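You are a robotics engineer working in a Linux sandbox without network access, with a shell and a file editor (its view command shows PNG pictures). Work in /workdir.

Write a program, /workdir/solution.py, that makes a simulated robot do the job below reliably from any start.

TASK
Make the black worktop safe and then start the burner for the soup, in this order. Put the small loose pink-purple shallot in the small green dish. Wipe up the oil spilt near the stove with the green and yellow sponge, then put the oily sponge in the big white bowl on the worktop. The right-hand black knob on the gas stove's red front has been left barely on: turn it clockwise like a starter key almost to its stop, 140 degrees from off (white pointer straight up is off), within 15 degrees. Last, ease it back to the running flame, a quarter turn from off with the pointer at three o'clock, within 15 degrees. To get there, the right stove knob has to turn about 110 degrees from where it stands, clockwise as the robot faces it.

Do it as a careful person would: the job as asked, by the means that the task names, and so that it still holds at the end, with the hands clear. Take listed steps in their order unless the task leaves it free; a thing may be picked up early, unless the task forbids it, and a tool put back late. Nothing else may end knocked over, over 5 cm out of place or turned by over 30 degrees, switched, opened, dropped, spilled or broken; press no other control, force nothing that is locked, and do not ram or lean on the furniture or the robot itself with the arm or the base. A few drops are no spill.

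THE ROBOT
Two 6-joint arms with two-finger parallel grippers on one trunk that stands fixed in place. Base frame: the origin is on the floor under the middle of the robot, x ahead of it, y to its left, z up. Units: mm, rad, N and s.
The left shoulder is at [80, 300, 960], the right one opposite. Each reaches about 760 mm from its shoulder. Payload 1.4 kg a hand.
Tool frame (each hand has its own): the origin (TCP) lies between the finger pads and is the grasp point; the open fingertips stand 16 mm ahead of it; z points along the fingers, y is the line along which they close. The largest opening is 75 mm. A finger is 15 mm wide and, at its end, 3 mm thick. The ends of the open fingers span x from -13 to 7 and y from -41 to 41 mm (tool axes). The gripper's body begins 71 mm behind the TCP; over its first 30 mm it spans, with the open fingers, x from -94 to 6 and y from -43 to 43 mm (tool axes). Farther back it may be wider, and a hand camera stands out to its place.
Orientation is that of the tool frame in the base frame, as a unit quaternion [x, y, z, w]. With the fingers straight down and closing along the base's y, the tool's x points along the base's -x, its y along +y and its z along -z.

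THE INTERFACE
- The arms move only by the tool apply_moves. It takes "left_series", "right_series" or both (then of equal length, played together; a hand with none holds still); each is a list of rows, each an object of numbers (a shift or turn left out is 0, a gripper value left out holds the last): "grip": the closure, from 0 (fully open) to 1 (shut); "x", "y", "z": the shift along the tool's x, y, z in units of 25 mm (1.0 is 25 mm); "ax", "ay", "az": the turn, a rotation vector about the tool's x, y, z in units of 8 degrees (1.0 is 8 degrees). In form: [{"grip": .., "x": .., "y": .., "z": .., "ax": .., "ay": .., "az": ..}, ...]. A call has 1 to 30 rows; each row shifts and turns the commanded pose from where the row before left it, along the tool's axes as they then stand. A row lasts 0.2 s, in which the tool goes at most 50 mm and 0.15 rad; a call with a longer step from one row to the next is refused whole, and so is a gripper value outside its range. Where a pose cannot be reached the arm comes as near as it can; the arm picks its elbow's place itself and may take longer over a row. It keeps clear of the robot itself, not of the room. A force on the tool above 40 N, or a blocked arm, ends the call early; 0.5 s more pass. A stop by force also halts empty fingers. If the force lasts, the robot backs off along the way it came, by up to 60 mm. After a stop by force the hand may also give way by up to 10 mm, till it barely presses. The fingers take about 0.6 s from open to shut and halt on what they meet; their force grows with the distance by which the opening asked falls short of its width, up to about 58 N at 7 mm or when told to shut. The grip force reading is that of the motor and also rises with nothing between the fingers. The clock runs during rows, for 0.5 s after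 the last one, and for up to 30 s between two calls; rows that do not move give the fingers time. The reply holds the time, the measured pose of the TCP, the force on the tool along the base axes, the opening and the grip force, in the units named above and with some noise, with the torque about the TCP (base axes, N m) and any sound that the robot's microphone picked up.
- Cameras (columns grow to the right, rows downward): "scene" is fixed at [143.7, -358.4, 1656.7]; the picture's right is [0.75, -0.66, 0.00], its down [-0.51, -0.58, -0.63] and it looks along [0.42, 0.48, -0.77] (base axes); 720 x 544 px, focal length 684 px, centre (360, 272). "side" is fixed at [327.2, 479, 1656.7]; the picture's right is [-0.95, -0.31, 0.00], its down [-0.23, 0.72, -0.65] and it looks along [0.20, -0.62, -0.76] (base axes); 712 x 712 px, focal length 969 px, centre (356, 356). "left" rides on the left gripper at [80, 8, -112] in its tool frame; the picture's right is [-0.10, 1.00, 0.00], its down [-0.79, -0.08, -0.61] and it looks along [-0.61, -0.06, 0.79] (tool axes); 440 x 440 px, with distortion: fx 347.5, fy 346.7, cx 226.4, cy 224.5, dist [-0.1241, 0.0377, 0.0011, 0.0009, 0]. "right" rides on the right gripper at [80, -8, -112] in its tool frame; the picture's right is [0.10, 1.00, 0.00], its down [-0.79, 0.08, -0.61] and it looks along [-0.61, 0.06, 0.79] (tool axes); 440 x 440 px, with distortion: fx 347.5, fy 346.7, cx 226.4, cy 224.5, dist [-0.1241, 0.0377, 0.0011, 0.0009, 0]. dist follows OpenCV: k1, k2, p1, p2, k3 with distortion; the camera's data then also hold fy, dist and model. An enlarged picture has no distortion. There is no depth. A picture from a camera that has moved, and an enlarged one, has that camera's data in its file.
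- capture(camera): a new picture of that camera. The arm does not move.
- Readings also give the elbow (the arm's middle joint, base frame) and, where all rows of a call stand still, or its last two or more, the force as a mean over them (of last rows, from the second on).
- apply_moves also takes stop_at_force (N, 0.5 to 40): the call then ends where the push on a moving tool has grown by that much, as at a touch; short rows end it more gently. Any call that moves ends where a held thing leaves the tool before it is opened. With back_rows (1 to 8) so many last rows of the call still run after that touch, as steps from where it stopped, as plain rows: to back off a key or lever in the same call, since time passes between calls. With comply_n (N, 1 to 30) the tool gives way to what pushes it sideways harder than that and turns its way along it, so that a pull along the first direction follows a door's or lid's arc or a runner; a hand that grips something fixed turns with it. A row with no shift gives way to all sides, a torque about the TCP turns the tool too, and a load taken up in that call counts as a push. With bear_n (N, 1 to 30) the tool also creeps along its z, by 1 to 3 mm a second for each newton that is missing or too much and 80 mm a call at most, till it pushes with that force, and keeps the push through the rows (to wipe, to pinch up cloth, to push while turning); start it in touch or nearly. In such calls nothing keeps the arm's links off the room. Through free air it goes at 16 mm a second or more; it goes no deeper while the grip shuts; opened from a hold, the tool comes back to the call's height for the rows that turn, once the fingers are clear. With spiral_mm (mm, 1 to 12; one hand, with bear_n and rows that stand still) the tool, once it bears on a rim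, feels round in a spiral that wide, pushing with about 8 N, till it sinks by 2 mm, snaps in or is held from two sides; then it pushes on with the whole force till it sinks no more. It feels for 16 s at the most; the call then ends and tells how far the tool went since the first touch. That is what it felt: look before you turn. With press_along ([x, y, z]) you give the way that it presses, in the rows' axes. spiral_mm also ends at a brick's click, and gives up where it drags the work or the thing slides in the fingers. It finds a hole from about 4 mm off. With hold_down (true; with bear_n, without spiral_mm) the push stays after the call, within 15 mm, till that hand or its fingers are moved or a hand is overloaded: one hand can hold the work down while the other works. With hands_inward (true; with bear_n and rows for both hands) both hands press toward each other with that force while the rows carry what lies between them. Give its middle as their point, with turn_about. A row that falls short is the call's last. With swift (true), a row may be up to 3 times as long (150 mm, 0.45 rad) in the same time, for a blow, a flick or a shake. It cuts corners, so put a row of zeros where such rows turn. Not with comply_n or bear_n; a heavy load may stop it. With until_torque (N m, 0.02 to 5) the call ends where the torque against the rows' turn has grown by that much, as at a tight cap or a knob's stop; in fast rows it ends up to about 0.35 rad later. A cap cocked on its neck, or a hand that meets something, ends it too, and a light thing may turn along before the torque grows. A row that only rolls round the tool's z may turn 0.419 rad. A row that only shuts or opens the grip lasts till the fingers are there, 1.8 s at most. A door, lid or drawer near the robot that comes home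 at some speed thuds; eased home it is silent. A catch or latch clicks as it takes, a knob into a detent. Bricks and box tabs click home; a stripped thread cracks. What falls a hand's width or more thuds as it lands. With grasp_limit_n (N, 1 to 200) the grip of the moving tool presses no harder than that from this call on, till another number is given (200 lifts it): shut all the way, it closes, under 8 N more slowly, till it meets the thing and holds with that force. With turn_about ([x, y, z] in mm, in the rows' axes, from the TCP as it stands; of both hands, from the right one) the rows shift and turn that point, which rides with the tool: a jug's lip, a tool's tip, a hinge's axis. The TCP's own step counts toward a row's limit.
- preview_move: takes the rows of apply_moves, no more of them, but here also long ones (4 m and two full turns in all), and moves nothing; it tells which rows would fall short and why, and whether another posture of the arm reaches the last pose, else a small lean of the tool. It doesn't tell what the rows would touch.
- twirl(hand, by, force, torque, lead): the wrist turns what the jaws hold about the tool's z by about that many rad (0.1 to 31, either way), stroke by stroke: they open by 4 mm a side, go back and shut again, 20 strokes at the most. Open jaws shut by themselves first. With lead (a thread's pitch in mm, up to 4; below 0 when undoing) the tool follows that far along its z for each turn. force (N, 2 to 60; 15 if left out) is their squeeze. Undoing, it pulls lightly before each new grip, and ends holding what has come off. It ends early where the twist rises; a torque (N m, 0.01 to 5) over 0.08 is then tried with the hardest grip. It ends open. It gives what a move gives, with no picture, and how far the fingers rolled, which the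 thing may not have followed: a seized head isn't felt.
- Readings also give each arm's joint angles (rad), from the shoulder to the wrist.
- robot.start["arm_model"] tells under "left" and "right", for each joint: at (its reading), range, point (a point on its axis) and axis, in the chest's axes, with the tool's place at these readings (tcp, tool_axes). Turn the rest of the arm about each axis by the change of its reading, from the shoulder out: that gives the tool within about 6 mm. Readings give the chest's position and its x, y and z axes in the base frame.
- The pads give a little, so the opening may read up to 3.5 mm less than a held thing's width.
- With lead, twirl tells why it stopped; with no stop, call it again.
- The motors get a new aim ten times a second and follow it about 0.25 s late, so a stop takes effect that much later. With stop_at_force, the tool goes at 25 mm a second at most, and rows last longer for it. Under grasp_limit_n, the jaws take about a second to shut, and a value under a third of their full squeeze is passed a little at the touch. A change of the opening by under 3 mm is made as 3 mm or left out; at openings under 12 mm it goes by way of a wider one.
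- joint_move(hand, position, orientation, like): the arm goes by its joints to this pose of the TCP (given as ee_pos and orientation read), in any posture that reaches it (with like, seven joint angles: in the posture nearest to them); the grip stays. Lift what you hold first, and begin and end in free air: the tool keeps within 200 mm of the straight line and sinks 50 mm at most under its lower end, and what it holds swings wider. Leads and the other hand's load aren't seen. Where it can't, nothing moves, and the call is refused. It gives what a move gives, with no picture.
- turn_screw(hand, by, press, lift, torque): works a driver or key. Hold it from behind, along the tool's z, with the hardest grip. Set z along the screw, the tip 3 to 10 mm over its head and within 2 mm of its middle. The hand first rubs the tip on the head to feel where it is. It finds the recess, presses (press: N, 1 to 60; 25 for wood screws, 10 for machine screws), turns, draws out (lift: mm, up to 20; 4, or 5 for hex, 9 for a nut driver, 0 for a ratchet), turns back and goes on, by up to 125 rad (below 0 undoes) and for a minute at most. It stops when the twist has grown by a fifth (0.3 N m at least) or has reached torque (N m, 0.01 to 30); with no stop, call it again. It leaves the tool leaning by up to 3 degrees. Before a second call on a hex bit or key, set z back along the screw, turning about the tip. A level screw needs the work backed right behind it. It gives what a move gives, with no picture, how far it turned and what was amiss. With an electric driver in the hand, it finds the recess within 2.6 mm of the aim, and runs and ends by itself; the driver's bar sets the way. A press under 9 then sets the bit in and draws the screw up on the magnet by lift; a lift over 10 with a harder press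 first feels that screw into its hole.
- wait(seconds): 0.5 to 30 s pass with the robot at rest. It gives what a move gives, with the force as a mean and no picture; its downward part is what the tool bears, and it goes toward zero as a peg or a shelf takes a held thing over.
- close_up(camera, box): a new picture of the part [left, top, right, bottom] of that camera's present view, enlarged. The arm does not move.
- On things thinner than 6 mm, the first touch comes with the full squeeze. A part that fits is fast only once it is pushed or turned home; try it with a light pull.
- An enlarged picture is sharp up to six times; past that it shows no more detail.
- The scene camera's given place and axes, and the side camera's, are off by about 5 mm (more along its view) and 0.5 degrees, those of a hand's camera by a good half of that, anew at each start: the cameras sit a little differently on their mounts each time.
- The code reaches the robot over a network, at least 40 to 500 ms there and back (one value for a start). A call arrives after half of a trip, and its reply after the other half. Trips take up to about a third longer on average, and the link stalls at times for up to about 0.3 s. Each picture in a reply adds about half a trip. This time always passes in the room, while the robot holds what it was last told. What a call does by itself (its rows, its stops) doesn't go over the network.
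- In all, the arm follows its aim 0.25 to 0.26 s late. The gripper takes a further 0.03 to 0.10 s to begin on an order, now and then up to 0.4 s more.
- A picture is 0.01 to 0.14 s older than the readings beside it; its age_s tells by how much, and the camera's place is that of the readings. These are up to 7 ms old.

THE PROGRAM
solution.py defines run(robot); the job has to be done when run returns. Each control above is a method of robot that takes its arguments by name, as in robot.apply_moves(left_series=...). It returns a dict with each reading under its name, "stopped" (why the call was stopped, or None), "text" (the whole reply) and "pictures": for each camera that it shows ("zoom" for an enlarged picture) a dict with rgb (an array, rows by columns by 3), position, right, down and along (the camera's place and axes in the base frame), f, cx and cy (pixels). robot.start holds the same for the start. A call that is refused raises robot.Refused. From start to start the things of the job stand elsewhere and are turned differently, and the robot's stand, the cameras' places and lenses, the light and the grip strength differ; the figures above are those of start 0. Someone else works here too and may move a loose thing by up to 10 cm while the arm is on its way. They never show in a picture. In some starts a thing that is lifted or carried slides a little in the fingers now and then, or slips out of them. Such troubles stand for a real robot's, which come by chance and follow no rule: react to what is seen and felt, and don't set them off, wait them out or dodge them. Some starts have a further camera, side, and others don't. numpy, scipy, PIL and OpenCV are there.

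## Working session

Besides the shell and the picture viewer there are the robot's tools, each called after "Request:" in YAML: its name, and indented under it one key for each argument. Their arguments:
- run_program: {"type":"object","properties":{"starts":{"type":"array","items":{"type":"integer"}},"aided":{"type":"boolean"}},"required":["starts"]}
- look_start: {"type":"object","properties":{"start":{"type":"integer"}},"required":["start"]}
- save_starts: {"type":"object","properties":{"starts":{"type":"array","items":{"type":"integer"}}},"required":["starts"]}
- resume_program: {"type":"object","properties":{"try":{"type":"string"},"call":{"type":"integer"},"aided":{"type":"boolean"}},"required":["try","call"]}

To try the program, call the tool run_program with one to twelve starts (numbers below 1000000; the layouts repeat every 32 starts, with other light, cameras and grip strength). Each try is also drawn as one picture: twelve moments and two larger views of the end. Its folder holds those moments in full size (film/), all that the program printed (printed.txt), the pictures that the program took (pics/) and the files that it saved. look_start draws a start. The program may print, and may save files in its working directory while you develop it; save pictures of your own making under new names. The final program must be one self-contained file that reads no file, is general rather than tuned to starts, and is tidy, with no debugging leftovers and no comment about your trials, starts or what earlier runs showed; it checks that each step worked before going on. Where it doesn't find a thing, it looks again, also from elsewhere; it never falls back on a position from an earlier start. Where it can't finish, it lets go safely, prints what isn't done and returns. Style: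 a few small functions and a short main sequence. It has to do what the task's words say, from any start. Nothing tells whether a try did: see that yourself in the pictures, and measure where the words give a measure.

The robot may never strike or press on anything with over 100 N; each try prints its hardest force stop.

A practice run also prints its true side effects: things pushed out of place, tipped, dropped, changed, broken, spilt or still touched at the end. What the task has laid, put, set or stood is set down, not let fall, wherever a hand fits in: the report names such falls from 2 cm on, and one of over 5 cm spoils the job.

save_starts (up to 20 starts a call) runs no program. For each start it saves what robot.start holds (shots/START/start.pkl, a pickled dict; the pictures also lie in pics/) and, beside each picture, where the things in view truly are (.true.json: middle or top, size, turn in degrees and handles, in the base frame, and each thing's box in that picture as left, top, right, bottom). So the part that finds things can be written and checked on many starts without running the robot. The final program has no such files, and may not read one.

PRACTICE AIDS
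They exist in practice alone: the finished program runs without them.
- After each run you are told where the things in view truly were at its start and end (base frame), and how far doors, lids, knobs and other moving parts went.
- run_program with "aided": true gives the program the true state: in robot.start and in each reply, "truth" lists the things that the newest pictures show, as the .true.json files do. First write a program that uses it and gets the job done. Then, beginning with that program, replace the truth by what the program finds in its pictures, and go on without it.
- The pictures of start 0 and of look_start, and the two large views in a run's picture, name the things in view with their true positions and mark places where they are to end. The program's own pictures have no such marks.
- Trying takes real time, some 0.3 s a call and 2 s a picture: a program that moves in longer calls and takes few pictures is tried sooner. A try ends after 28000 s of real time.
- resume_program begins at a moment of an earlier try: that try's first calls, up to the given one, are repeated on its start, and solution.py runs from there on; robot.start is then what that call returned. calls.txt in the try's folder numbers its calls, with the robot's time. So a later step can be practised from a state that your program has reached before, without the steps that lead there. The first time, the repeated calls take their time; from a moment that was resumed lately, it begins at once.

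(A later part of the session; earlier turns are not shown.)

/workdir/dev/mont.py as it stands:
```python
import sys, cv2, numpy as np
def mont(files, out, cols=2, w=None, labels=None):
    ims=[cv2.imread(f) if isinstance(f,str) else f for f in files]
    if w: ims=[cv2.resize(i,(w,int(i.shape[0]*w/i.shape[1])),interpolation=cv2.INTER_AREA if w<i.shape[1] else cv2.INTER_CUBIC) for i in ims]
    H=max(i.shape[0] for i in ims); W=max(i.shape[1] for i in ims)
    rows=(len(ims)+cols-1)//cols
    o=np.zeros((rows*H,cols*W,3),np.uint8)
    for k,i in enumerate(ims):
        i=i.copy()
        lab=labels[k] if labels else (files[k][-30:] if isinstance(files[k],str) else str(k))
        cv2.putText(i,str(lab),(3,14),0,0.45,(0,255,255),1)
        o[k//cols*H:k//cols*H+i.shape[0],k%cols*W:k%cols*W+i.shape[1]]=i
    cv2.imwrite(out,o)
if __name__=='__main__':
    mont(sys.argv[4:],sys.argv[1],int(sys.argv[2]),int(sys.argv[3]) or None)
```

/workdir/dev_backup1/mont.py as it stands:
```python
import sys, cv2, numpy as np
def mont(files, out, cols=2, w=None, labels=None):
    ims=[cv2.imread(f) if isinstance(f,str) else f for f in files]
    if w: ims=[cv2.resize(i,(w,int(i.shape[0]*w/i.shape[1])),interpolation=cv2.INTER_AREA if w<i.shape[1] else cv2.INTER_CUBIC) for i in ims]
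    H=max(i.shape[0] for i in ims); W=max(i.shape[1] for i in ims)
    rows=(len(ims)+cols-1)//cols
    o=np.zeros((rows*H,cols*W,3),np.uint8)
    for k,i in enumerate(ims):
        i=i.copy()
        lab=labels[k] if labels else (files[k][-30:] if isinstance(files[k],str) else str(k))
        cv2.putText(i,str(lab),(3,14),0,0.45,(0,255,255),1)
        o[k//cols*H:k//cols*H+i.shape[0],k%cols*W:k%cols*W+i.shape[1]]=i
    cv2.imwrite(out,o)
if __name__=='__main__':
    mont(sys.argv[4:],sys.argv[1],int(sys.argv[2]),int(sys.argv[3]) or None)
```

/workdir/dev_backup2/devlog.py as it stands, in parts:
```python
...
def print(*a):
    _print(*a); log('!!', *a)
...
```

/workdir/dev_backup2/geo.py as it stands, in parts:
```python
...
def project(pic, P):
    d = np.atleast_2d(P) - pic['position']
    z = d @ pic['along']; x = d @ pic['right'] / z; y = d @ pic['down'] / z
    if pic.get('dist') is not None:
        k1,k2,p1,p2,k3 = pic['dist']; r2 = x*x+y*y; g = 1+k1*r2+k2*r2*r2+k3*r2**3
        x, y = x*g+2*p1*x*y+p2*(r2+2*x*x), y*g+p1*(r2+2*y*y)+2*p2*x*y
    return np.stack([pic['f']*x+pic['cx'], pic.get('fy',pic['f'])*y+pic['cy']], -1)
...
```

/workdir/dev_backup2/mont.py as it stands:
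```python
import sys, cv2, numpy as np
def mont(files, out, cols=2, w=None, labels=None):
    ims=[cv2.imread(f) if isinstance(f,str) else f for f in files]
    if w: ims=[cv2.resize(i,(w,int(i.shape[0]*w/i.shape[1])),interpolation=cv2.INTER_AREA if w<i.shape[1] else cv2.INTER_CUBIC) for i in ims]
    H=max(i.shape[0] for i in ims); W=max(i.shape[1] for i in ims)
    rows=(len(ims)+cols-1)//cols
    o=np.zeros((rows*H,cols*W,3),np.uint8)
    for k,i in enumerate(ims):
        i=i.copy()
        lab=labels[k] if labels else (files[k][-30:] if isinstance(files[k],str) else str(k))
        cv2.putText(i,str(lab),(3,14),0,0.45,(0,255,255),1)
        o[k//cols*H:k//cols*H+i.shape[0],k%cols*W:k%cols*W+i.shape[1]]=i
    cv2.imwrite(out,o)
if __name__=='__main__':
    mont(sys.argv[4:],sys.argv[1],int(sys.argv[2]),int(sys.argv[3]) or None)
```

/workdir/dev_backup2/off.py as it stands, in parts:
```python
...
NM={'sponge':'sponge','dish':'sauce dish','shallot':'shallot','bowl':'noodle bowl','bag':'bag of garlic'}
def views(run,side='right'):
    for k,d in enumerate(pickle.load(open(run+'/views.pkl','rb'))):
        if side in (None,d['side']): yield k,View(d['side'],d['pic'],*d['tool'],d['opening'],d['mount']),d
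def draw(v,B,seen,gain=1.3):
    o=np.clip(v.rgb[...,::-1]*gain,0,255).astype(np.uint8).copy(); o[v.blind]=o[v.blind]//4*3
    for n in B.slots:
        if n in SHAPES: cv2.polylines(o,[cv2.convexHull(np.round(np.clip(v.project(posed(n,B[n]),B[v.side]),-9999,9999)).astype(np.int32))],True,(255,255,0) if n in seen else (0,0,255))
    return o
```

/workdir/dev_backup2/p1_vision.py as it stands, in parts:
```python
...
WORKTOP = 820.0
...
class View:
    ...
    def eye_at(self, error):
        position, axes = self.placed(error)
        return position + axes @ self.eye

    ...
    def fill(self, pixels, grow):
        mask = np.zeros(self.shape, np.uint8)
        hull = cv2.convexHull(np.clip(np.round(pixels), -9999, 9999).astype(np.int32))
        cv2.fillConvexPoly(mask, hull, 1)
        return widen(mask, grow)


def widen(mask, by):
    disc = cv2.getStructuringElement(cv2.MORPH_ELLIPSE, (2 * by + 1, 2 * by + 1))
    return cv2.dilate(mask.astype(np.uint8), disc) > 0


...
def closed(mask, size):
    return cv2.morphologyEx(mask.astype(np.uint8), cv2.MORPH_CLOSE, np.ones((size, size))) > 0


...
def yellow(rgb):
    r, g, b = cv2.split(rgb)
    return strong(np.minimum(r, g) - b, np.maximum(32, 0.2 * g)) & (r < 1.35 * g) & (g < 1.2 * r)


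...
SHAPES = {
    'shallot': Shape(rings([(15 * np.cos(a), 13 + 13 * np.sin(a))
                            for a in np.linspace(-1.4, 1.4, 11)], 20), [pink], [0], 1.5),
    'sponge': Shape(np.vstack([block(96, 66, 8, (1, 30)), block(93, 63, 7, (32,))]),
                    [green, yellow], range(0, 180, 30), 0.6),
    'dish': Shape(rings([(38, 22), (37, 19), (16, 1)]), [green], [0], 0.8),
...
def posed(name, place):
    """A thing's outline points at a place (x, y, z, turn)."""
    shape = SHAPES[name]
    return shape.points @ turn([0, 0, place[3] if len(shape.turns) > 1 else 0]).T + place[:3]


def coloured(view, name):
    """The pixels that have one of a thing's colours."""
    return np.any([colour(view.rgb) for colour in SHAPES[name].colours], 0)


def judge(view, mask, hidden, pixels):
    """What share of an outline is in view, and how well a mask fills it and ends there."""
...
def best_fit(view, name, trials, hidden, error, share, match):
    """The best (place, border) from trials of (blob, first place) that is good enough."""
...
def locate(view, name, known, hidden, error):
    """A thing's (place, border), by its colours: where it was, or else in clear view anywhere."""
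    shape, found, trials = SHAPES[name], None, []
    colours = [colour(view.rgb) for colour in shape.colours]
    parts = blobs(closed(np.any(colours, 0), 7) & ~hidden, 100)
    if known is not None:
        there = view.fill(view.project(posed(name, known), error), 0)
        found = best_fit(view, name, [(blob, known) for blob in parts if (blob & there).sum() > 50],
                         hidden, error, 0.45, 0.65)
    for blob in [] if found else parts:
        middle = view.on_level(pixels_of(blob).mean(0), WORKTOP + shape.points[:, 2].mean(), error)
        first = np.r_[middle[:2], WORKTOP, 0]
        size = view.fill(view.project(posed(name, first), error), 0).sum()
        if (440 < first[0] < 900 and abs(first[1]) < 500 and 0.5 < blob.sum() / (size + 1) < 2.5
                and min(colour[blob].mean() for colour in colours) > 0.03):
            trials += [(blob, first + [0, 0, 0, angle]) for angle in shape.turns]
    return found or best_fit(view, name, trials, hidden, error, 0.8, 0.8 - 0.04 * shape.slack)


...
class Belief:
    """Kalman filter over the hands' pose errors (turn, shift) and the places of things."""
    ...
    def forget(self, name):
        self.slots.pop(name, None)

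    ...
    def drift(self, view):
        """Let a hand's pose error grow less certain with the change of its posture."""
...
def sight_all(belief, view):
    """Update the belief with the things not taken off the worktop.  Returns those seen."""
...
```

```bash
cd /workdir; cat dev/devlog.py dev/build.sh; cat dev/t16.py; echo ------; cat dev/t14.py; echo -----; cat dev/off.py; ls runs | tail -30
```

```text
# ================================================================ DEV ONLY
import pickle as _pickle, traceback as _tb, os as _os, sys as _sys
np.set_printoptions(suppress=True, precision=1, linewidth=220)
_LOG = open('log.txt', 'w'); _VIEWS = []; _STATE = {'truth': {}, 'calls': 0}
def log(*a):
    _LOG.write(' '.join(map(str, a)) + '\n'); _LOG.flush()
class _Robot:
    def __init__(s, r):
        s._r = r; s.start = r.start; s.Refused = r.Refused; s._note(r.start)
    def _note(s, rep):
        for t in rep.get('truth') or []:
            if t['name'] == 'spatula': continue
            old = _STATE['truth'].get(t['name'])
            if old is not None and 'centre' in t and np.linalg.norm(np.subtract(old['centre'], t['centre'])) > (2.5 if t['name'] not in ('sponge', 'shallot') else 1.5):
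                log('      TRUTH', t['name'], np.array(t['centre']).astype(int))
            if old is not None and abs(old.get('now', 0) - t.get('now', 0)) > 0.9:
                log('      TRUTH', t['name'], 'now', t['now'])
            _STATE['truth'][t['name']] = t
    def __getattr__(s, n):
        f = getattr(s._r, n)
        def g(**k):
            rep = f(**k); _STATE['calls'] += 1
            if 'time' in rep:
                h = 'left' if 'left_series' in k or k.get('hand') == 'left' else 'right'
                opts = {a: np.round(b, 2).tolist() for a, b in k.items() if 'series' not in a and a not in ('hand', 'press_along')}
                extra = [l for l in rep['text'].split('\n') if not l.startswith(('left_', 'right_', 'chest', 'time', 'left joints', 'right joints'))]
                log(f"  #{_STATE['calls']} t={rep['time']} {h[0]} n={len(k.get(h + '_series', []))} {opts or ''} p={rep[h + '_ee_pos']} F={rep[h + '_ft_force']} T={rep[h + '_wrist_torque']} w={rep[h + '_grip_width']} g={rep[h + '_finger_force']}", ' | '.join(l for l in extra if not l.startswith('stops so far'))[:300])
            elif n != 'capture' or k['camera'] in ('scene', 'side'):
                log(f"  #{_STATE['calls']} {n} {k}")
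            s._note(rep)
            return rep
        return g
_NAMES = {'sponge': 'sponge', 'dish': 'sauce dish', 'shallot': 'shallot', 'bowl': 'noodle bowl', 'garlic': 'bag of garlic'}
_view_in = Hand.view_in
def _dev_view_in(self, rep):
    v = _view_in(self, rep); v.n = len(_VIEWS)
    if rep is not self.robot.start:
        _VIEWS.append(dict(side=self.side, pic=rep['pictures'][self.side], tool=v.tool, opening=self.opening, mount=self.mount, error=self.error.copy(),
                       truth=dict(_STATE['truth']), call=_STATE['calls'], places={n: self.belief[n] for n in self.belief.slots}))
    return v
Hand.view_in = _dev_view_in
_sight_all = sight_all
def sight_all(belief, v):
    seen = _sight_all(belief, v); T = _STATE['truth']; e = belief[v.side]
    log(f'    view {v.n} {v.side[0]}', e, ' '.join(f"{n[:3]}{'*' if n in seen else ''}{(belief[n][[0,1,3]] if n=='sponge' else belief[n][:2]).astype(int)}" + (f"d{np.round(belief[n][:2] - T[_NAMES[n]]['centre'][:2]).astype(int)}" if _NAMES[n] in T else '') for n in _NAMES if n in belief))
    _VIEWS[v.n].update(after=e.copy(), seen=seen, places_after={n: belief[n] for n in belief.slots}, taken=set(belief.taken), blind=np.packbits(v.blind))
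    o = np.clip(v.rgb[..., ::-1] * 1.3, 0, 255).astype(np.uint8).copy(); o[v.blind] = o[v.blind] // 4 * 3
    for n in SHAPES:
        if n in belief:
            cv2.polylines(o, [cv2.convexHull(np.round(np.clip(v.project(posed(n, belief[n]), e), -9999, 9999)).astype(np.int32))], True, (255, 255, 0) if n in seen else (0, 0, 255))
    cv2.imwrite(f'v{v.n:03d}.jpg', o)
    return seen
def _trace(name):
    f = globals()[name]
    def g(*a, **k):
        log('>', name, *[np.round(x, 1) if isinstance(x, np.ndarray) else x for x in a[1:] if isinstance(x, (str, int, float)) or (isinstance(x, np.ndarray) and x.shape == (3,))])
        r = f(*a, **k)
        if name in ('lies_in', 'read_pointer'): log('<', name, r)
        if name in ('oil_left', 'find_oil'): log('<', name, r.sum(), CELLS[r].mean(0) if r.any() else '')
        return r
    g.__name__ = name; globals()[name] = g
for _n in 'look_at find close_in take let_go lies_in straighten_sponge take_sponge find_oil oil_left wipe take_knob turn_knob read_pointer leave_knob recover stand_down put_shallot_in_dish wipe_up_oil put_sponge_in_bowl start_burner'.split(): _trace(_n)
_best_pose = best_pose
def best_pose(hand, options, opening, but=None, enough=14, run_up=0):
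    p, R, ok = _best_pose(hand, options, opening, but, enough, run_up)
    if _sys._getframe(1).f_code.co_name != 'look_at' or not ok:
        log('    best', p, 'head %.0f tilt %.0f' % (np.degrees(np.arctan2(R[1, 2], R[0, 2])), np.degrees(np.arccos(-R[2, 2]))), 'reach %.0f gap %.0f' % (hand.reach(p, R), min(999, gap((obstacles(hand.belief, but) - p) @ R, hand_boxes(opening)))), ok)
    return p, R, ok
_oil_map = oil_map
def oil_map(v, th, e):
    M = _oil_map(v, th, e); m = M[v.side == 'left']
    o = cv2.applyColorMap(np.clip(np.nan_to_num(m) * 20 + 60, 0, 255).astype(np.uint8), cv2.COLORMAP_JET); o[np.isnan(m)] = 0
    cv2.imwrite(f'oil{v.n:03d}.png', o[::-1, ::-1]); _VIEWS[v.n].update(things=th)
    log('    oil cells', int((np.nan_to_num(m) > 2.5).sum()))
    return M
_sight_knob = sight_knob
def sight_knob(belief, v):
    r = _sight_knob(belief, v); K = _STATE['truth'].get('right stove knob')
    log(f'    view {v.n} knob', r, belief[v.side], belief['knob'], belief['knob'] - np.r_[K['centre'], K['now']] if K and 'knob' in belief else '')
    cv2.imwrite(f'v{v.n:03d}.jpg', np.clip(v.rgb[..., ::-1] * 1.3, 0, 255).astype(np.uint8))
    return r
_print = print
def print(*a):
    _print(*a); log('!!', *a)
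_run = run
def run(robot):
    try:
        _run(_Robot(robot))
    except Exception:
        log(_tb.format_exc()); print(_tb.format_exc()[-600:])
    _pickle.dump(_VIEWS, open('views.pkl', 'wb'))
#!/bin/bash
cd /workdir
if [ "$1" = final ]; then cat dev/p1_vision.py dev/p1b_more.py dev/p2_hand.py dev/p3_steps.py > solution.py
else cat dev/p1_vision.py dev/p1b_more.py dev/p2_hand.py dev/p3_steps.py dev/devlog.py > solution.py; fi
python3 -c "import ast;ast.parse(open('/workdir/solution.py').read())" && python3 -m pyflakes solution.py 2>/dev/null | grep -v redefinition
wc -l solution.py
exec(open('/workdir/dev/off.py').read())
V={k:(v,d) for k,v,d in views('runs/012_start51')}
ims=[]
for k,name in ((6,'dish'),(8,'dish'),(28,'sponge')):
    v,d=V[k]; e=d['error']; known=d['places'][name]
    m=coloured(v,name); px=v.project(posed(name,known),e)
    cov=v.fill(v.project(posed('sponge',d['places']['sponge']),e),3)
    print(k,judge(v,closed(m,7),v.blind,px),(locate(v,name,known,v.blind,e) or [None])[0],cov.mean(), v.eye_at(e))
    o=np.clip(v.rgb[...,::-1],0,255).astype(np.uint8).copy(); o[m]=o[m]//2+np.uint8([100,0,120]); o[widen(coloured(v,'shallot'),3)]=(255,255,0); ims.append(o)
cv2.imwrite('dev/m1.png',np.hstack(ims))
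------
exec(open('/workdir/dev/off.py').read())
NM['garlic']=NM.pop('bag')
for grow,dz in ((0,0),(1.5,0),(1.5,1.5),(2.5,1)):
    SHAPES['bowl']=SHAPES['bowl']._replace(points=rings([(89+grow,85+dz),(78+grow,62.5),(67+grow,40),(33+grow,2-dz)],48))
    out=[]
    for run in sys.argv[1:]:
        B=Belief(); n=0
        for k,v,d in views('runs/'+run,None):
            if 'taken' not in d or k>24: continue
            B.taken=set(d['taken']); v.blind=np.unpackbits(d['blind']).reshape(440,440)>0
            for t in B.taken: B.forget(t)
            B.drift(v); n+='bowl' in sight_all(B,v)
        out.append(f"{n} "+' '.join(str((B[m][:2]-d['truth'][NM[m]]['centre'][:2]).round().astype(int)) for m in ('bowl','dish') if m in B))
    print(grow,dz,' | '.join(out))
-----
import sys,pickle,time,glob; sys.path.insert(0,'/workdir/dev')
import os
exec(''.join(open(f'/workdir/dev/{p}.py').read() for p in ('p1_vision','p1b_more') if os.path.exists(f'/workdir/dev/{p}.py')))
from mont import mont
np.set_printoptions(suppress=True,precision=1,linewidth=220)
NM={'sponge':'sponge','dish':'sauce dish','shallot':'shallot','bowl':'noodle bowl','bag':'bag of garlic'}
def views(run,side='right'):
    for k,d in enumerate(pickle.load(open(run+'/views.pkl','rb'))):
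        if side in (None,d['side']): yield k,View(d['side'],d['pic'],*d['tool'],d['opening'],d['mount']),d
def draw(v,B,seen,gain=1.3):
    o=np.clip(v.rgb[...,::-1]*gain,0,255).astype(np.uint8).copy(); o[v.blind]=o[v.blind]//4*3
    for n in B.slots:
        if n in SHAPES: cv2.polylines(o,[cv2.convexHull(np.round(np.clip(v.project(posed(n,B[n]),B[v.side]),-9999,9999)).astype(np.int32))],True,(255,255,0) if n in seen else (0,0,255))
    return o
005_start0
006_start2
006_start26
006_start29
007_start0
007_start3
008_start0
008_start2
008_start3
008_start30
009_start0
009_start2
009_start3
009_start30
010_start0
010_start2
010_start3
010_start30
011_start0
011_start2
011_start3
011_start30
012_start33
012_start40
012_start41
012_start44
012_start45
012_start46
012_start51
012_start55
```

```bash
cd /workdir; cat dev/mock.py; cat dev/oilm.py
```

```text
"""Crude offline stand-in for the robot: python3 dev/mock.py START [slip=N] [move=name]"""
import sys,os,runpy,copy,time,numpy as np,cv2
sys.path.insert(0,'/workdir/dev'); import geo
from scipy.spatial.transform import Rotation as Ro
os.makedirs('/tmp/mock',exist_ok=True); os.chdir('/tmp/mock')
G=runpy.run_path('/workdir/solution.py'); posed,turn,rings,SH=G['posed'],G['turn'],G['rings'],G['SHAPES']
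NM={'sponge':'sponge','dish':'sauce dish','shallot':'shallot','bowl':'noodle bowl','garlic':'bag of garlic'}
class Robot:
    class Refused(Exception): pass
    def __init__(s,n,opt):
        s.opt=opt; st=geo.start(n); T=geo.truth(n); s.T=T; s.t=0; s.calls=0; s.pics=0
        s.P={h:np.array(st[h+'_ee_pos'],float) for h in ('left','right')}; s.R={h:Ro.from_quat(st[h+'_orientation']).as_matrix() for h in s.P}; s.w={h:75. for h in s.P}
        s.cam={h:((st['pictures'][h]['position']-s.P[h])@s.R[h], s.R[h].T@np.c_[tuple(st['pictures'][h][k] for k in ('right','down','along'))], st['pictures'][h]) for h in s.P}
        s.o={}
        for k,v in NM.items():
            if v not in T: continue
            yaw=0
            if k=='sponge':
                c=np.array(T[v]['corners'])[:,:2]; e=max((c[1]-c[0],c[2]-c[1]),key=np.linalg.norm); yaw=np.degrees(np.arctan2(e[1],e[0]))
            s.o[k]=[np.r_[T[v]['centre'][:2],820.],turn([0,0,yaw])]
        s.K=np.r_[np.array(T['right stove knob']['centre'])+[1.5,0,0],30.]
        g=np.mgrid[-45:46:3,-45:46:3].reshape(2,-1).T; g=g[np.linalg.norm(g,axis=1)<45]; s.oil=np.c_[g+s.K[:2]+[-48,-190],np.full(len(g),820.)]; s.n0=len(g)
        s.held=None; s.knob=False; s.carry=0
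        s.start=dict(st); s.start['pictures']={h:s.render(h) for h in s.P}
    def pts(s,k): return (SH[k].points*([1,.7,1] if s.held and s.held[0]==k=='sponge' else 1))@s.o[k][1].T+s.o[k][0]
    def render(s,h):
        e,A,pic=s.cam[h]; p=dict(pic); p['position']=s.P[h]+s.R[h]@e; W=s.R[h]@A; p['right'],p['down'],p['along']=W.T; p['dist']=[0]*5
        im=np.full((440,440,3),45,np.uint8)
        def poly(P,c):
            if ((P-p['position'])@p['along']).min()<8: return
            cv2.fillConvexPoly(im,cv2.convexHull(np.clip(geo.project(p,P)*8,-9e4,9e4).astype(np.int32)),c,cv2.LINE_AA,3)
        for q in s.oil: poly(q+np.array([[2,2,0],[2,-2,0],[-2,2,0],[-2,-2,0]]),(50,51,44))
        poly(s.K[:3]+np.array([[10,y,z] for y in(-100,150) for z in(-38,30)]),(110,40,50)); poly(G['on_panel'](G['KNOB'],s.K),(30,30,30))
        poly(G['on_panel'](np.array([[x,y,15] for x in(5.2,19) for y in(-1,1)]),s.K),(240,240,240))
        col=dict(shallot=(190,110,120),sponge=(40,100,55),dish=(60,160,80),bowl=(220,220,220),garlic=(200,195,200))
        for k in sorted(s.o,key=lambda k:-np.linalg.norm(s.o[k][0]-p['position'])+(80 if s.o[k][0][2]>822 else 0)):
            if k=='sponge': poly(s.pts(k),(220,200,70)); poly(s.pts(k)[24:],col[k])
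            else: poly(s.pts(k),col[k])
        for f in G['fingers'](s.w[h])+[np.array([[x,y,z] for x in(-94,8) for y in(-70,70) for z in(-66,-80)])]: poly(f@s.R[h].T+s.P[h],(60,60,60))
        p['rgb']=im; return p
    def capture(s,camera): s.pics+=1; return {'pictures':{camera:s.render(camera)}}
    def drop(s):
        k=s.held[0]; s.held=None; o=s.o[k]; z0=o[0][2]; o[0][2]=820; o[1]=turn([0,0,np.degrees(np.arctan2(o[1][1,0],o[1][0,0]))])
        for v,r,z in (('dish',30,825),('bowl',70,843)):
            if np.linalg.norm(o[0][:2]-s.o[v][0][:2])<r: o[0][2]=z; print('  mock:',k,'in',v,'off',(o[0]-s.o[v][0])[:2].round())
        print('  mock: drop',k,'fall %.0f'%(z0-o[0][2]))
    def apply_moves(s,left_series=None,right_series=None,**k):
        h='left' if left_series else 'right'; rows=left_series or right_series; stop=None; s.calls+=1; assert 1<=len(rows)<=30
        for r in rows:
            d=np.array([r.get(a,0) for a in 'xyz'])*25; a=np.array([r.get('a'+a,0) for a in 'xyz'])*8; assert np.linalg.norm(d)<=50 and np.linalg.norm(a)<=8.59
            R0=s.R[h]; s.P[h]=s.P[h]+R0@d; s.R[h]=R0@turn(a); s.t+=.2; spin=R0@a
            if 'bear_n' in k and s.held: s.P[h][2]-=s.o['sponge'][0][2]-820
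            if 'grip' in r:
                assert 0<=r['grip']<=1; s.w[h]=75*(1-r['grip'])
                if r['grip']==1:
                    for n,w in (('shallot',27),('sponge',33)):
                        if np.linalg.norm(s.o[n][0]+[0,0,15]-s.P[h])<w: s.w[h]=w; s.held=(n,(s.o[n][0]-s.P[h])@s.R[h],s.R[h].T@s.o[n][1])
                    if np.linalg.norm(s.K[:3]-s.P[h])<30: s.w[h]=42; s.knob=True
                else:
                    s.knob=False
                    if s.held and h=='right': s.drop()
            if s.knob: s.K[3]+=spin[0]; s.top=max(getattr(s,'top',0),s.K[3])
            if h=='right' and not s.held and s.P[h][2]<866 and s.w[h]<50 and np.linalg.norm(s.o['sponge'][0][:2]-s.P[h][:2])<25: s.o['sponge'][1]=turn([0,0,spin[2]])@s.o['sponge'][1]
            if s.held and h=='right':
                n,o,A=s.held; s.o[n]=[s.P[h]+s.R[h]@o,s.R[h]@A]; s.carry+=1
                if n=='sponge' and s.o[n][0][2]<823:
                    L=abs((s.oil-s.o[n][0])@s.o[n][1]); s.oil=s.oil[(L[:,0]>46)|(L[:,1]>31)]
                if str(s.carry) in s.opt.get('slip','').split(','): s.drop(); s.w[h]=0; stop='the held thing left the tool'; break
            m=s.opt.get('move')
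            if m and h=='right' and np.linalg.norm(s.o[m][0]-s.P[h])<float(s.opt.get('at',130)): s.o[m][0]=s.o[m][0]+[float(s.opt.get('dx',30)),float(s.opt.get('dy',60)),0]; s.opt.pop('move'); print('  mock: moved',m)
        rep={'time':round(s.t,1),'stopped':stop,'text':''}
        for h in s.P: rep.update({h+'_ee_pos':s.P[h].round(1).tolist(),h+'_orientation':Ro.from_matrix(s.R[h]).as_quat(),h+'_ft_force':[0,0,0],h+'_wrist_torque':0,h+'_grip_width':s.w[h],h+'_finger_force':0})
        return rep
opt=dict(a.split('=') for a in sys.argv[2:])
for n in sys.argv[1].split(','):
    r=Robot(int(n),dict(opt)); t=time.time(); G['run'](r)
    print(n,'calls',r.calls,'pics',r.pics,'t %.0f cpu %.0f'%(r.t,time.time()-t),'oil',len(r.oil),'knob %.0f %.0f'%(getattr(r,'top',0),r.K[3]))
"""oil before / after crops for runs: python3 dev/oilm.py 011"""
import sys,glob,cv2,numpy as np,os
cols=[]
for run in sorted(glob.glob(f'/workdir/runs/{sys.argv[1]}_start*')):
    ids=sorted(int(os.path.basename(f)[3:6]) for f in glob.glob(run+'/oil*.png'))
    if len(ids)<5: continue
    ims=[]
    for i in (ids[2],ids[-2],ids[-1]):
        im=cv2.imread(f'{run}/v{i:03d}.jpg')[10:170,120:340].astype(float); im=np.clip((im-np.median(im))*3+110,0,255).astype(np.uint8); ims.append(cv2.resize(im,(198,144),interpolation=cv2.INTER_AREA))
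    c=np.vstack(ims); cv2.putText(c,run.split('start')[-1],(3,14),0,.5,(0,255,255)); cols.append(c)
while len(cols)>6 and len(cols)%6: cols.append(cols[0]*0)
cv2.imwrite('/workdir/dev/m1.png',np.vstack([np.hstack(cols[i:i+6]) for i in range(0,len(cols),6)]))
```

```bash
cd /workdir; cat > dev/t17.py <<'EOF'
"""known thing in view but not located: list and draw"""
exec(open('/workdir/dev/off.py').read())
NM['garlic']=NM.pop('bag')
ims=[];tot={};bad={}
for run in sorted(glob.glob('runs/01[12]_start*')+glob.glob('runs/009*')):
    for k,v,d in views(run,None):
        if 'taken' not in d: continue
        v.blind=np.unpackbits(d['blind']).reshape(440,440)>0
        e=d['error']; hidden=v.blind
        for name in ('shallot','sponge','dish'):
            if name in d['taken']: hidden=hidden|widen(coloured(v,name),3); continue
            known=d['places'].get(name)
            cov=lambda n: n in d['places_after'] and v.fill(v.project(posed(n,d['places_after'][n]),d['after']),3)
            h=hidden|(name=='sponge' and cov('dish'))
            hidden=hidden|cov(name)
            if known is None: continue
            if v.eye_at(e)[2]<=WORKTOP+20+1.4*SHAPES[name].points[:,2].max(): continue
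            px=v.project(posed(name,known),e)
            share=judge(v,coloured(v,name),h,px)[0]
            if share<0.5: continue
            tot[name]=tot.get(name,0)+1
            f=locate(v,name,known,h,e)
            if not f:
                bad[name]=bad.get(name,0)+1
                m=closed(coloured(v,name),7)&~h
                o=np.clip(v.rgb[...,::-1]*1.2,0,255).astype(np.uint8).copy(); o[h]=o[h]//2
                cv2.drawContours(o,cv2.findContours(m.astype(np.uint8),cv2.RETR_LIST,cv2.CHAIN_APPROX_NONE)[0],-1,(255,0,255),1)
                cv2.polylines(o,[cv2.convexHull(np.round(px).astype(np.int32))],True,(255,255,0))
                c=np.clip(px.mean(0).astype(int),110,330); o=o[c[1]-110:c[1]+110,c[0]-110:c[0]+110].copy()
                cv2.putText(o,f"{run[6:8]}/{run.split('start')[1]}/{k} {name[:3]} {share:.2f}",(2,214),0,.45,(0,255,255)); ims.append(o)
print(tot,bad)
if ims:
    ims=ims[::max(1,-(-len(ims)//24))]
    while len(ims)%6: ims.append(ims[0]*0)
    cv2.imwrite('dev/m1.png',np.vstack([np.hstack(ims[i:i+6]) for i in range(0,len(ims),6)]))
EOF
rm -f dev/m1.png; time python3 dev/t17.py
```

```text
{'dish': 153, 'shallot': 53, 'sponge': 151} {'dish': 42, 'sponge': 35}
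real	0m17.188s
user	0m17.703s
sys	0m0.972s
```

View /workdir/dev/m1.png

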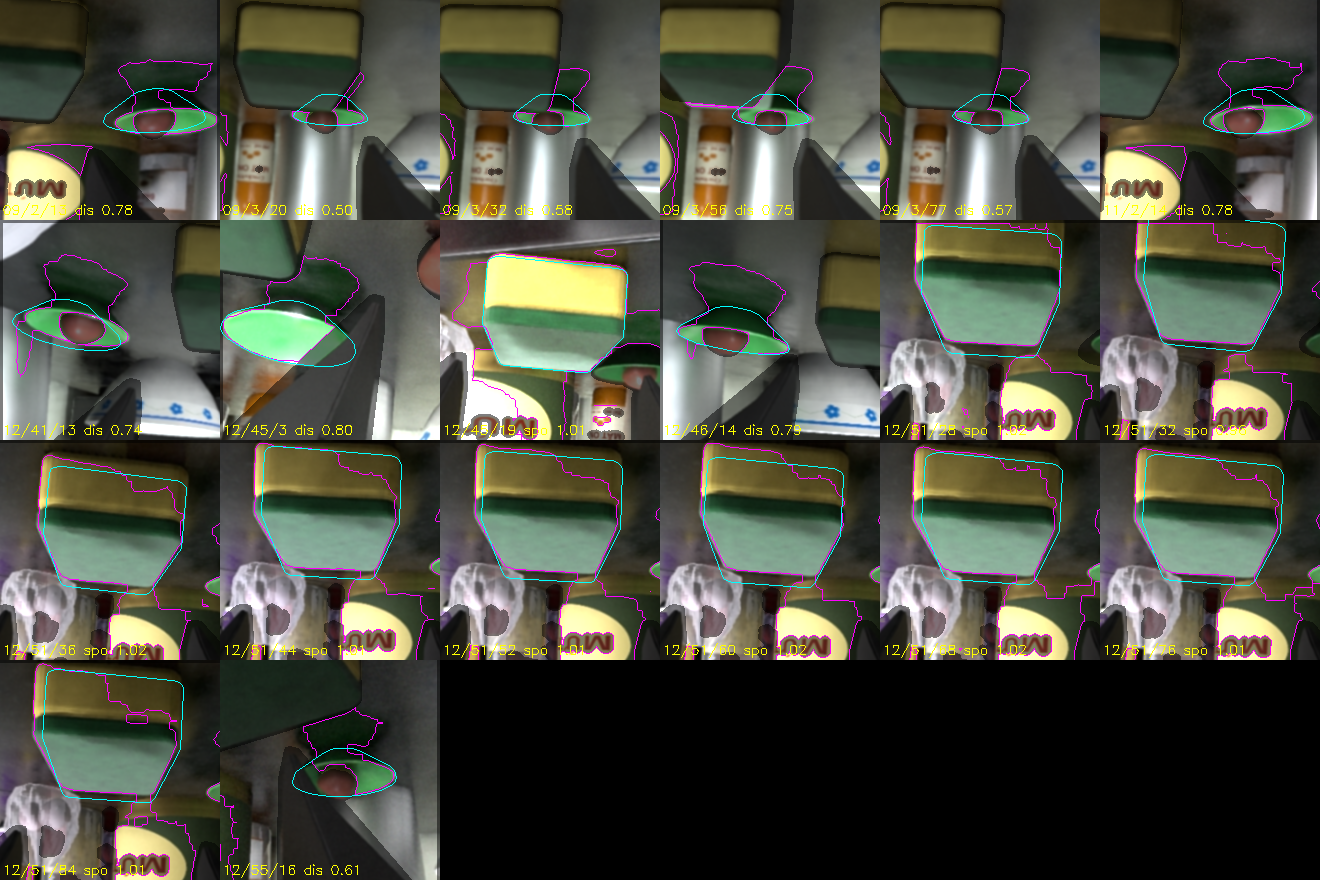

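```bash
cd /workdir; python3 - <<'EOF'
import re
p='dev/p1_vision.py'; s=open(p).read()
old=s[s.index("    if known is not None:\n        there = view.fill"):s.index("    for blob in [] if found else parts:")]
new='''    if known is not None and parts:
        elsewhere = ~view.fill(view.project(posed(name, known), error), 20)
        found = best_fit(view, name, [(np.any(parts, 0), known)], hidden | elsewhere, error, 0.5, 0.45)
'''
s=s.replace(old,new)
s=s.replace("np.maximum(32, 0.2 * g))","np.maximum(22, 0.27 * g))")
open(p,'w').write(s)
EOF
cat > dev/t18.py <<'EOF'
"""replay the filter on saved views; draw chosen views"""
exec(open(os.environ.get('OFF','/workdir/dev/off.py')).read()) if 0 else None
EOF
cat > dev/t18.py <<'EOF'
"""replay the filter on saved views; draw views in which a thing is newly seen or newly lost"""
exec(open('/workdir/dev/off.py').read())
NM['garlic']=NM.pop('bag')
ims=[];lost=[]
for run in sorted(sum((glob.glob(f'runs/{a}_start*') for a in sys.argv[1:]),[])):
    B=Belief(); errs={}; cnt={}
    for k,v,d in views(run,None):
        if 'taken' not in d: continue
        B.taken=set(d['taken']); v.blind=np.unpackbits(d['blind']).reshape(440,440)>0
        for t in B.taken: B.forget(t)
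        B.drift(v); before={n:B.slots[n][0] for n in B.slots}; seen=sight_all(B,v)
        for n in ('shallot','sponge','dish'):
            if n in seen and NM[n] in d['truth']:
                errs.setdefault(n,[]).append(np.linalg.norm(B[n][:2]-d['truth'][NM[n]]['centre'][:2]))
                if n in before and before[n]!=B.slots[n][0]: print('   restart',run,k,n)
            if (n in seen)!=(n in d['seen']):
                pl=B[n] if n in B else d['places_after'][n]
                px=v.project(posed(n,pl),B[v.side]); o=draw(v,B,seen,1.2)
                c=np.clip(px.mean(0).astype(int),110,330); o=o[c[1]-110:c[1]+110,c[0]-110:c[0]+110].copy()
                cv2.putText(o,f"{run[6:8]}/{run.split('start')[1]}/{k} {n[:3]} {'new' if n in seen else 'LOST'}",(2,214),0,.45,(0,255,255)); (ims if n in seen else lost).append(o)
    print(run,' '.join(f'{n} n={len(e)} last {e[-1]:.0f} max {max(e):.0f} |' for n,e in errs.items()))
print(len(ims),len(lost))
ims=lost[:6]+ims[::max(1,-(-len(ims)//(24-len(lost[:6]))))]
while len(ims)%6: ims.append(ims[0]*0)
cv2.imwrite('dev/m1.png',np.vstack([np.hstack(ims[i:i+6]) for i in range(0,len(ims),6)]))
EOF
rm -f dev/m1.png; time python3 dev/t18.py 011 012
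```

```text
runs/011_start0 shallot n=4 last 4 max 5 | sponge n=4 last 4 max 5 | dish n=7 last 3 max 5 |
runs/011_start2 shallot n=6 last 4 max 5 | sponge n=5 last 3 max 3 | dish n=4 last 2 max 3 |
   restart runs/011_start3 16 sponge
runs/011_start3 shallot n=5 last 2 max 6 | sponge n=7 last 14 max 14 | dish n=6 last 2 max 12 |
   restart runs/011_start30 15 sponge
runs/011_start30 shallot n=4 last 6 max 7 | sponge n=6 last 5 max 7 | dish n=13 last 4 max 10 |
runs/012_start33 shallot n=4 last 3 max 5 | sponge n=4 last 3 max 4 | dish n=6 last 2 max 6 |
runs/012_start40 shallot n=4 last 3 max 13 | sponge n=4 last 5 max 5 | dish n=8 last 5 max 13 |
runs/012_start41 shallot n=5 last 3 max 5 | sponge n=4 last 3 max 4 | dish n=10 last 2 max 4 |
   restart runs/012_start44 15 sponge
runs/012_start44 shallot n=4 last 0 max 6 | sponge n=7 last 4 max 5 | dish n=10 last 2 max 6 |
   restart runs/012_start45 15 sponge
runs/012_start45 shallot n=4 last 1 max 6 | dish n=12 last 4 max 4 | sponge n=5 last 3 max 4 |
runs/012_start46 shallot n=4 last 6 max 6 | sponge n=4 last 3 max 4 | dish n=9 last 3 max 4 |
runs/012_start51 shallot n=5 last 12 max 32 | sponge n=66 last 9 max 9 | dish n=20 last 7 max 9 |
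   restart runs/012_start55 17 sponge
runs/012_start55 shallot n=4 last 3 max 6 | sponge n=7 last 5 max 5 | dish n=15 last 3 max 5 |
57 8
real	0m57.495s
user	0m57.826s
sys	0m1.081s
```

View /workdir/dev/m1.png

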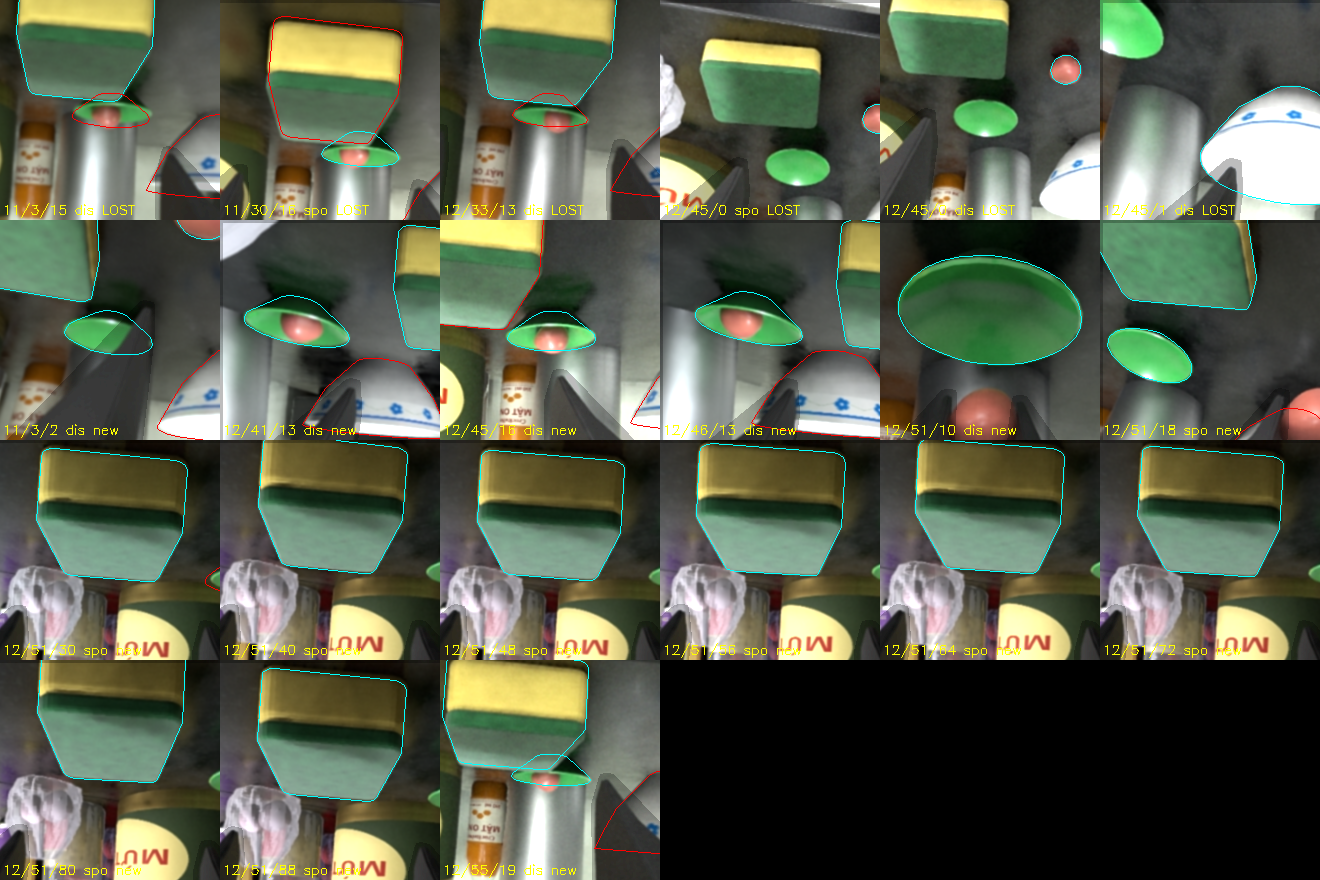

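```bash
cd /workdir; sed -i 's/np.maximum(22, 0.27 \* g))/np.clip(0.27 * g, 22, 42))/' dev/p1_vision.py; rm -f dev/m1.png; time python3 dev/t18.py 011 012; grep -v '^  #' runs/012_start51/log.txt | head -50 | cut -c1-200
```

```text
runs/011_start0 shallot n=4 last 4 max 5 | sponge n=4 last 4 max 5 | dish n=7 last 3 max 5 |
runs/011_start2 shallot n=6 last 4 max 5 | sponge n=5 last 3 max 3 | dish n=4 last 2 max 3 |
   restart runs/011_start3 16 sponge
runs/011_start3 shallot n=5 last 2 max 6 | sponge n=7 last 14 max 14 | dish n=6 last 2 max 12 |
   restart runs/011_start30 15 sponge
runs/011_start30 shallot n=4 last 6 max 7 | sponge n=6 last 5 max 7 | dish n=13 last 4 max 10 |
runs/012_start33 shallot n=4 last 3 max 5 | sponge n=4 last 3 max 4 | dish n=6 last 2 max 6 |
runs/012_start40 shallot n=4 last 3 max 13 | sponge n=4 last 5 max 5 | dish n=8 last 5 max 13 |
runs/012_start41 shallot n=5 last 3 max 5 | sponge n=4 last 3 max 4 | dish n=10 last 2 max 4 |
   restart runs/012_start44 15 sponge
runs/012_start44 shallot n=4 last 0 max 6 | sponge n=7 last 4 max 5 | dish n=10 last 2 max 6 |
   restart runs/012_start45 15 sponge
runs/012_start45 shallot n=4 last 1 max 6 | dish n=12 last 4 max 4 | sponge n=5 last 3 max 4 |
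runs/012_start46 shallot n=4 last 6 max 6 | sponge n=4 last 3 max 4 | dish n=9 last 3 max 4 |
runs/012_start51 shallot n=5 last 12 max 32 | sponge n=66 last 9 max 9 | dish n=20 last 7 max 9 |
   restart runs/012_start55 17 sponge
runs/012_start55 shallot n=4 last 3 max 6 | sponge n=7 last 5 max 5 | dish n=15 last 3 max 5 |
57 8
> put_shallot_in_dish
> look_at [ 600. -240.  820.] 400
    view 0 r [-0.4  0.9  0.1  0.1  0.  -0.8] sha*[ 552 -123]d[31  7]
> look_at [690. -70. 820.] 400
    view 1 r [-0.8  6.5 -0.2  0.8  0.3 -1.8] sha[ 525 -131]d[ 3 -1] bow*[761 -67]d[2 7]
> find dish
> look_at [ 600. -240.  834.] 313.0 0
    view 2 r [ 1.3  5.4  2.1  0.6  0.9 -8.4] spo*[ 556 -226  113]d[4 6] dis*[ 683 -241]d[4 9] sha*[ 524 -123]d[2 8] bow*[758 -62]d[-1 13]
> close_in shallot
    best [ 520.5 -124.5  840.3] head 21 tilt 30 reach 72 gap 20 True
    view 3 r [  0.6   5.8   2.2   0.4  -1.8 -10.1] spo[ 556 -224  113]d[4 9] dis[ 683 -238]d[ 4 12] sha*[ 524 -120]d[ 2 11] bow*[757 -59]d[-1 15]
    view 4 r [  0.7   5.8   2.2   0.3  -2.1 -10.2] spo[ 556 -224  113]d[4 9] dis[ 683 -237]d[ 3 12] sha*[ 524 -119]d[ 2 11] bow[757 -59]d[-1 16]
    view 5 r [  0.7   5.8   2.2   0.3  -1.9 -10.6] spo[ 556 -224  113]d[4 9] dis[ 683 -237]d[ 3 12] sha*[ 524 -119]d[ 2 11] bow[757 -59]d[-1 16]
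> take shallot 15
      TRUTH shallot [ 521 -129  833]
      TRUTH shallot [ 516 -131  853]
      TRUTH shallot [ 520 -129  867]
> close_in dish
    best [ 678.5 -238.4  857.1] head 6 tilt 40 reach 39 gap 16 True
      TRUTH shallot [ 521 -129  882]
      TRUTH shallot [ 679 -239  903]
      TRUTH shallot [ 677 -239  888]
    view 6 r [ 0.7  5.6  2.1  0.2 -1.5 -8.3] spo[ 556 -224  113]d[4 9] dis[ 683 -237]d[ 3 12] bow[757 -59]d[-1 16]
> find dish [ 683.5 -237.9  820. ]
> look_at [ 683.5 -237.9  834. ] 313.0 0
      TRUTH shallot [ 575 -250  961]
    view 7 r [ 0.9  5.7  2.4  1.2  1.1 -8.8] spo[ 555 -226  112]d[3 7] dis*[ 685 -242]d[5 7] bow*[757 -63]d[-2 12]
    best [ 680.5 -243.4  857.1] head 5 tilt 40 reach 39 gap 16 True
      TRUTH shallot [ 676 -246  895]
      TRUTH shallot [ 680 -248  886]
    view 8 r [ 0.9  5.7  2.3  1.   1.  -7.8] spo[ 555 -226  112]d[3 7] dis[ 685 -242]d[5 7] bow[757 -63]d[-2 12]
> find dish [ 685.5 -242.9  820. ]
> look_at [ 685.5 -242.9  834. ] 313.0 0
      TRUTH shallot [ 576 -257  960]
    view 9 r [ 0.9  5.6  2.2  1.7  1.5 -9.4] spo[ 554 -226  112]d[3 6] dis*[ 685 -242]d[6 7] bow*[756 -64]d[-2 11]
    best [ 680.7 -243.1  857.1] head 5 tilt 40 reach 39 gap 16 True
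      TRUTH shallot [ 676 -250  898]
      TRUTH shallot [ 678 -250  884]
    view 10 r [ 0.9  5.5  2.2  1.5  1.3 -8.4] spo[ 554 -226  112]d[3 6] dis[ 685 -242]d[6 7] bow[756 -64]d[-2 11]
> find dish [ 685.6 -242.7  820. ]
> look_at [ 685.6 -242.7  834. ] 313.0 0
      TRUTH shallot [ 573 -258  959]
    view 11 r [ 0.8  5.5  2.1  1.7  1.3 -9.2] spo[ 554 -227  112]d[3 6] dis*[ 685 -242]d[6 8] bow*[756 -64]d[-2 11]
    best [ 680.7 -242.9  857.1] head 5 tilt 40 reach 38 gap 16 True
      TRUTH shallot [ 679 -249  899]
      TRUTH shallot [ 678 -249  889]
    view 12 r [ 0.8  5.4  2.1  1.5  1.1 -8.2] spo[ 554 -227  112]d[3 6] dis[ 685 -242]d[6 8] bow[756 -64]d[-2 11]
> find dish [ 685.6 -242.4  820. ]
> look_at [ 685.6 -242.4  834. ] 313.0 0
      TRUTH shallot [ 575 -257  960]
real	0m50.679s
user	0m51.114s
sys	0m0.984s
```

```bash
cd /workdir; cat > dev/t19.py <<'EOF'
exec(open('/workdir/dev/off.py').read())
ims=[]
for run,k in (('012_start45',0),('012_start45',1),('011_start30',16)):
    v,d={k:(v,d) for k,v,d in views('runs/'+run)}[k]
    o=np.clip(v.rgb[...,::-1],0,255).astype(np.uint8).copy()
    for f,c in ((green,(255,0,255)),(yellow,(255,0,0))):
        cv2.drawContours(o,cv2.findContours(f(v.rgb).astype(np.uint8),cv2.RETR_LIST,cv2.CHAIN_APPROX_NONE)[0],-1,c,1)
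    ims.append(o); print(d['seen'],[(n,(locate(v,n,d['places'].get(n),v.blind,d['error']) or [None])[0]) for n in ('sponge','dish')])
cv2.imwrite('dev/m1.png',np.hstack(ims))
EOF
rm -f dev/m1.png; python3 dev/t19.py
```

```text
['shallot', 'sponge', 'dish'] [('sponge', None), ('dish', None)]
['dish', 'bowl'] [('sponge', None), ('dish', None)]
['sponge'] [('sponge', None), ('dish', None)]
```

View /workdir/dev/m1.png

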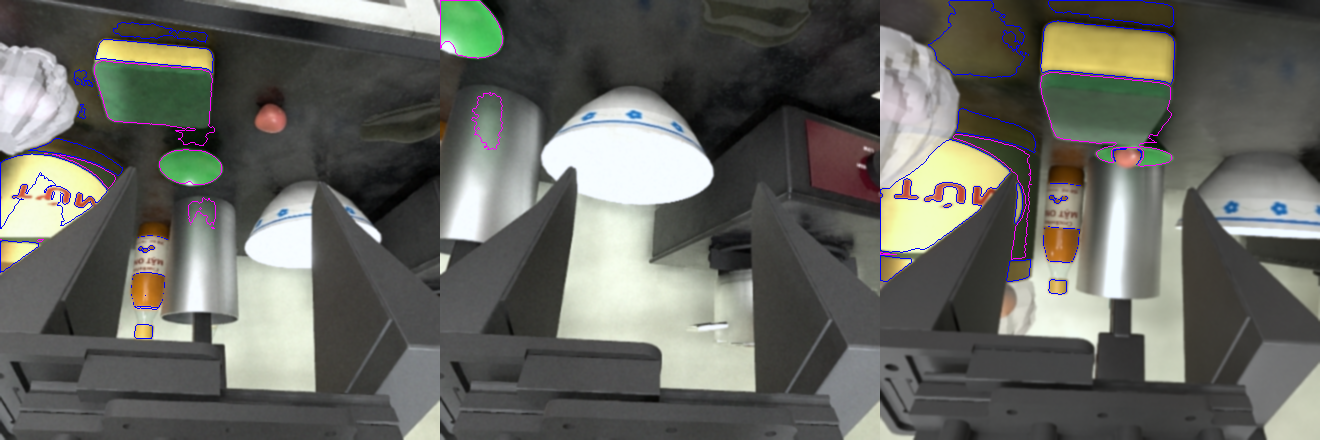

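```bash
cd /workdir; sed -i 's/np.clip(0.27 \* g, 22, 42))/np.maximum(32, 0.2 * g))/' dev/p1_vision.py; rm -f dev/m1.png; time python3 dev/t18.py 011 012
```

```text
runs/011_start0 shallot n=4 last 5 max 5 | sponge n=4 last 4 max 5 | dish n=7 last 3 max 5 |
runs/011_start2 shallot n=6 last 5 max 6 | sponge n=5 last 3 max 4 | dish n=5 last 2 max 4 |
runs/011_start3 shallot n=5 last 3 max 7 | sponge n=6 last 3 max 8 | dish n=7 last 4 max 12 |
   restart runs/011_start30 15 sponge
runs/011_start30 shallot n=4 last 6 max 9 | sponge n=7 last 5 max 7 | dish n=12 last 4 max 11 |
runs/012_start33 shallot n=4 last 4 max 5 | sponge n=4 last 3 max 4 | dish n=7 last 4 max 6 |
runs/012_start40 shallot n=4 last 3 max 13 | sponge n=4 last 6 max 6 | dish n=8 last 5 max 13 |
runs/012_start41 shallot n=5 last 3 max 5 | sponge n=4 last 3 max 4 | dish n=10 last 2 max 4 |
   restart runs/012_start44 15 sponge
runs/012_start44 shallot n=4 last 1 max 2 | sponge n=7 last 4 max 5 | dish n=10 last 3 max 6 |
   restart runs/012_start45 15 sponge
runs/012_start45 shallot n=4 last 3 max 5 | sponge n=9 last 4 max 9 | dish n=15 last 3 max 10 |
runs/012_start46 shallot n=4 last 5 max 5 | sponge n=4 last 3 max 4 | dish n=9 last 3 max 4 |
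runs/012_start51 shallot n=5 last 12 max 32 | sponge n=66 last 8 max 8 | dish n=22 last 7 max 10 |
   restart runs/012_start55 17 sponge
runs/012_start55 shallot n=4 last 3 max 6 | sponge n=7 last 5 max 5 | dish n=14 last 4 max 5 |
61 2
real	0m55.385s
user	0m55.443s
sys	0m1.187s
```

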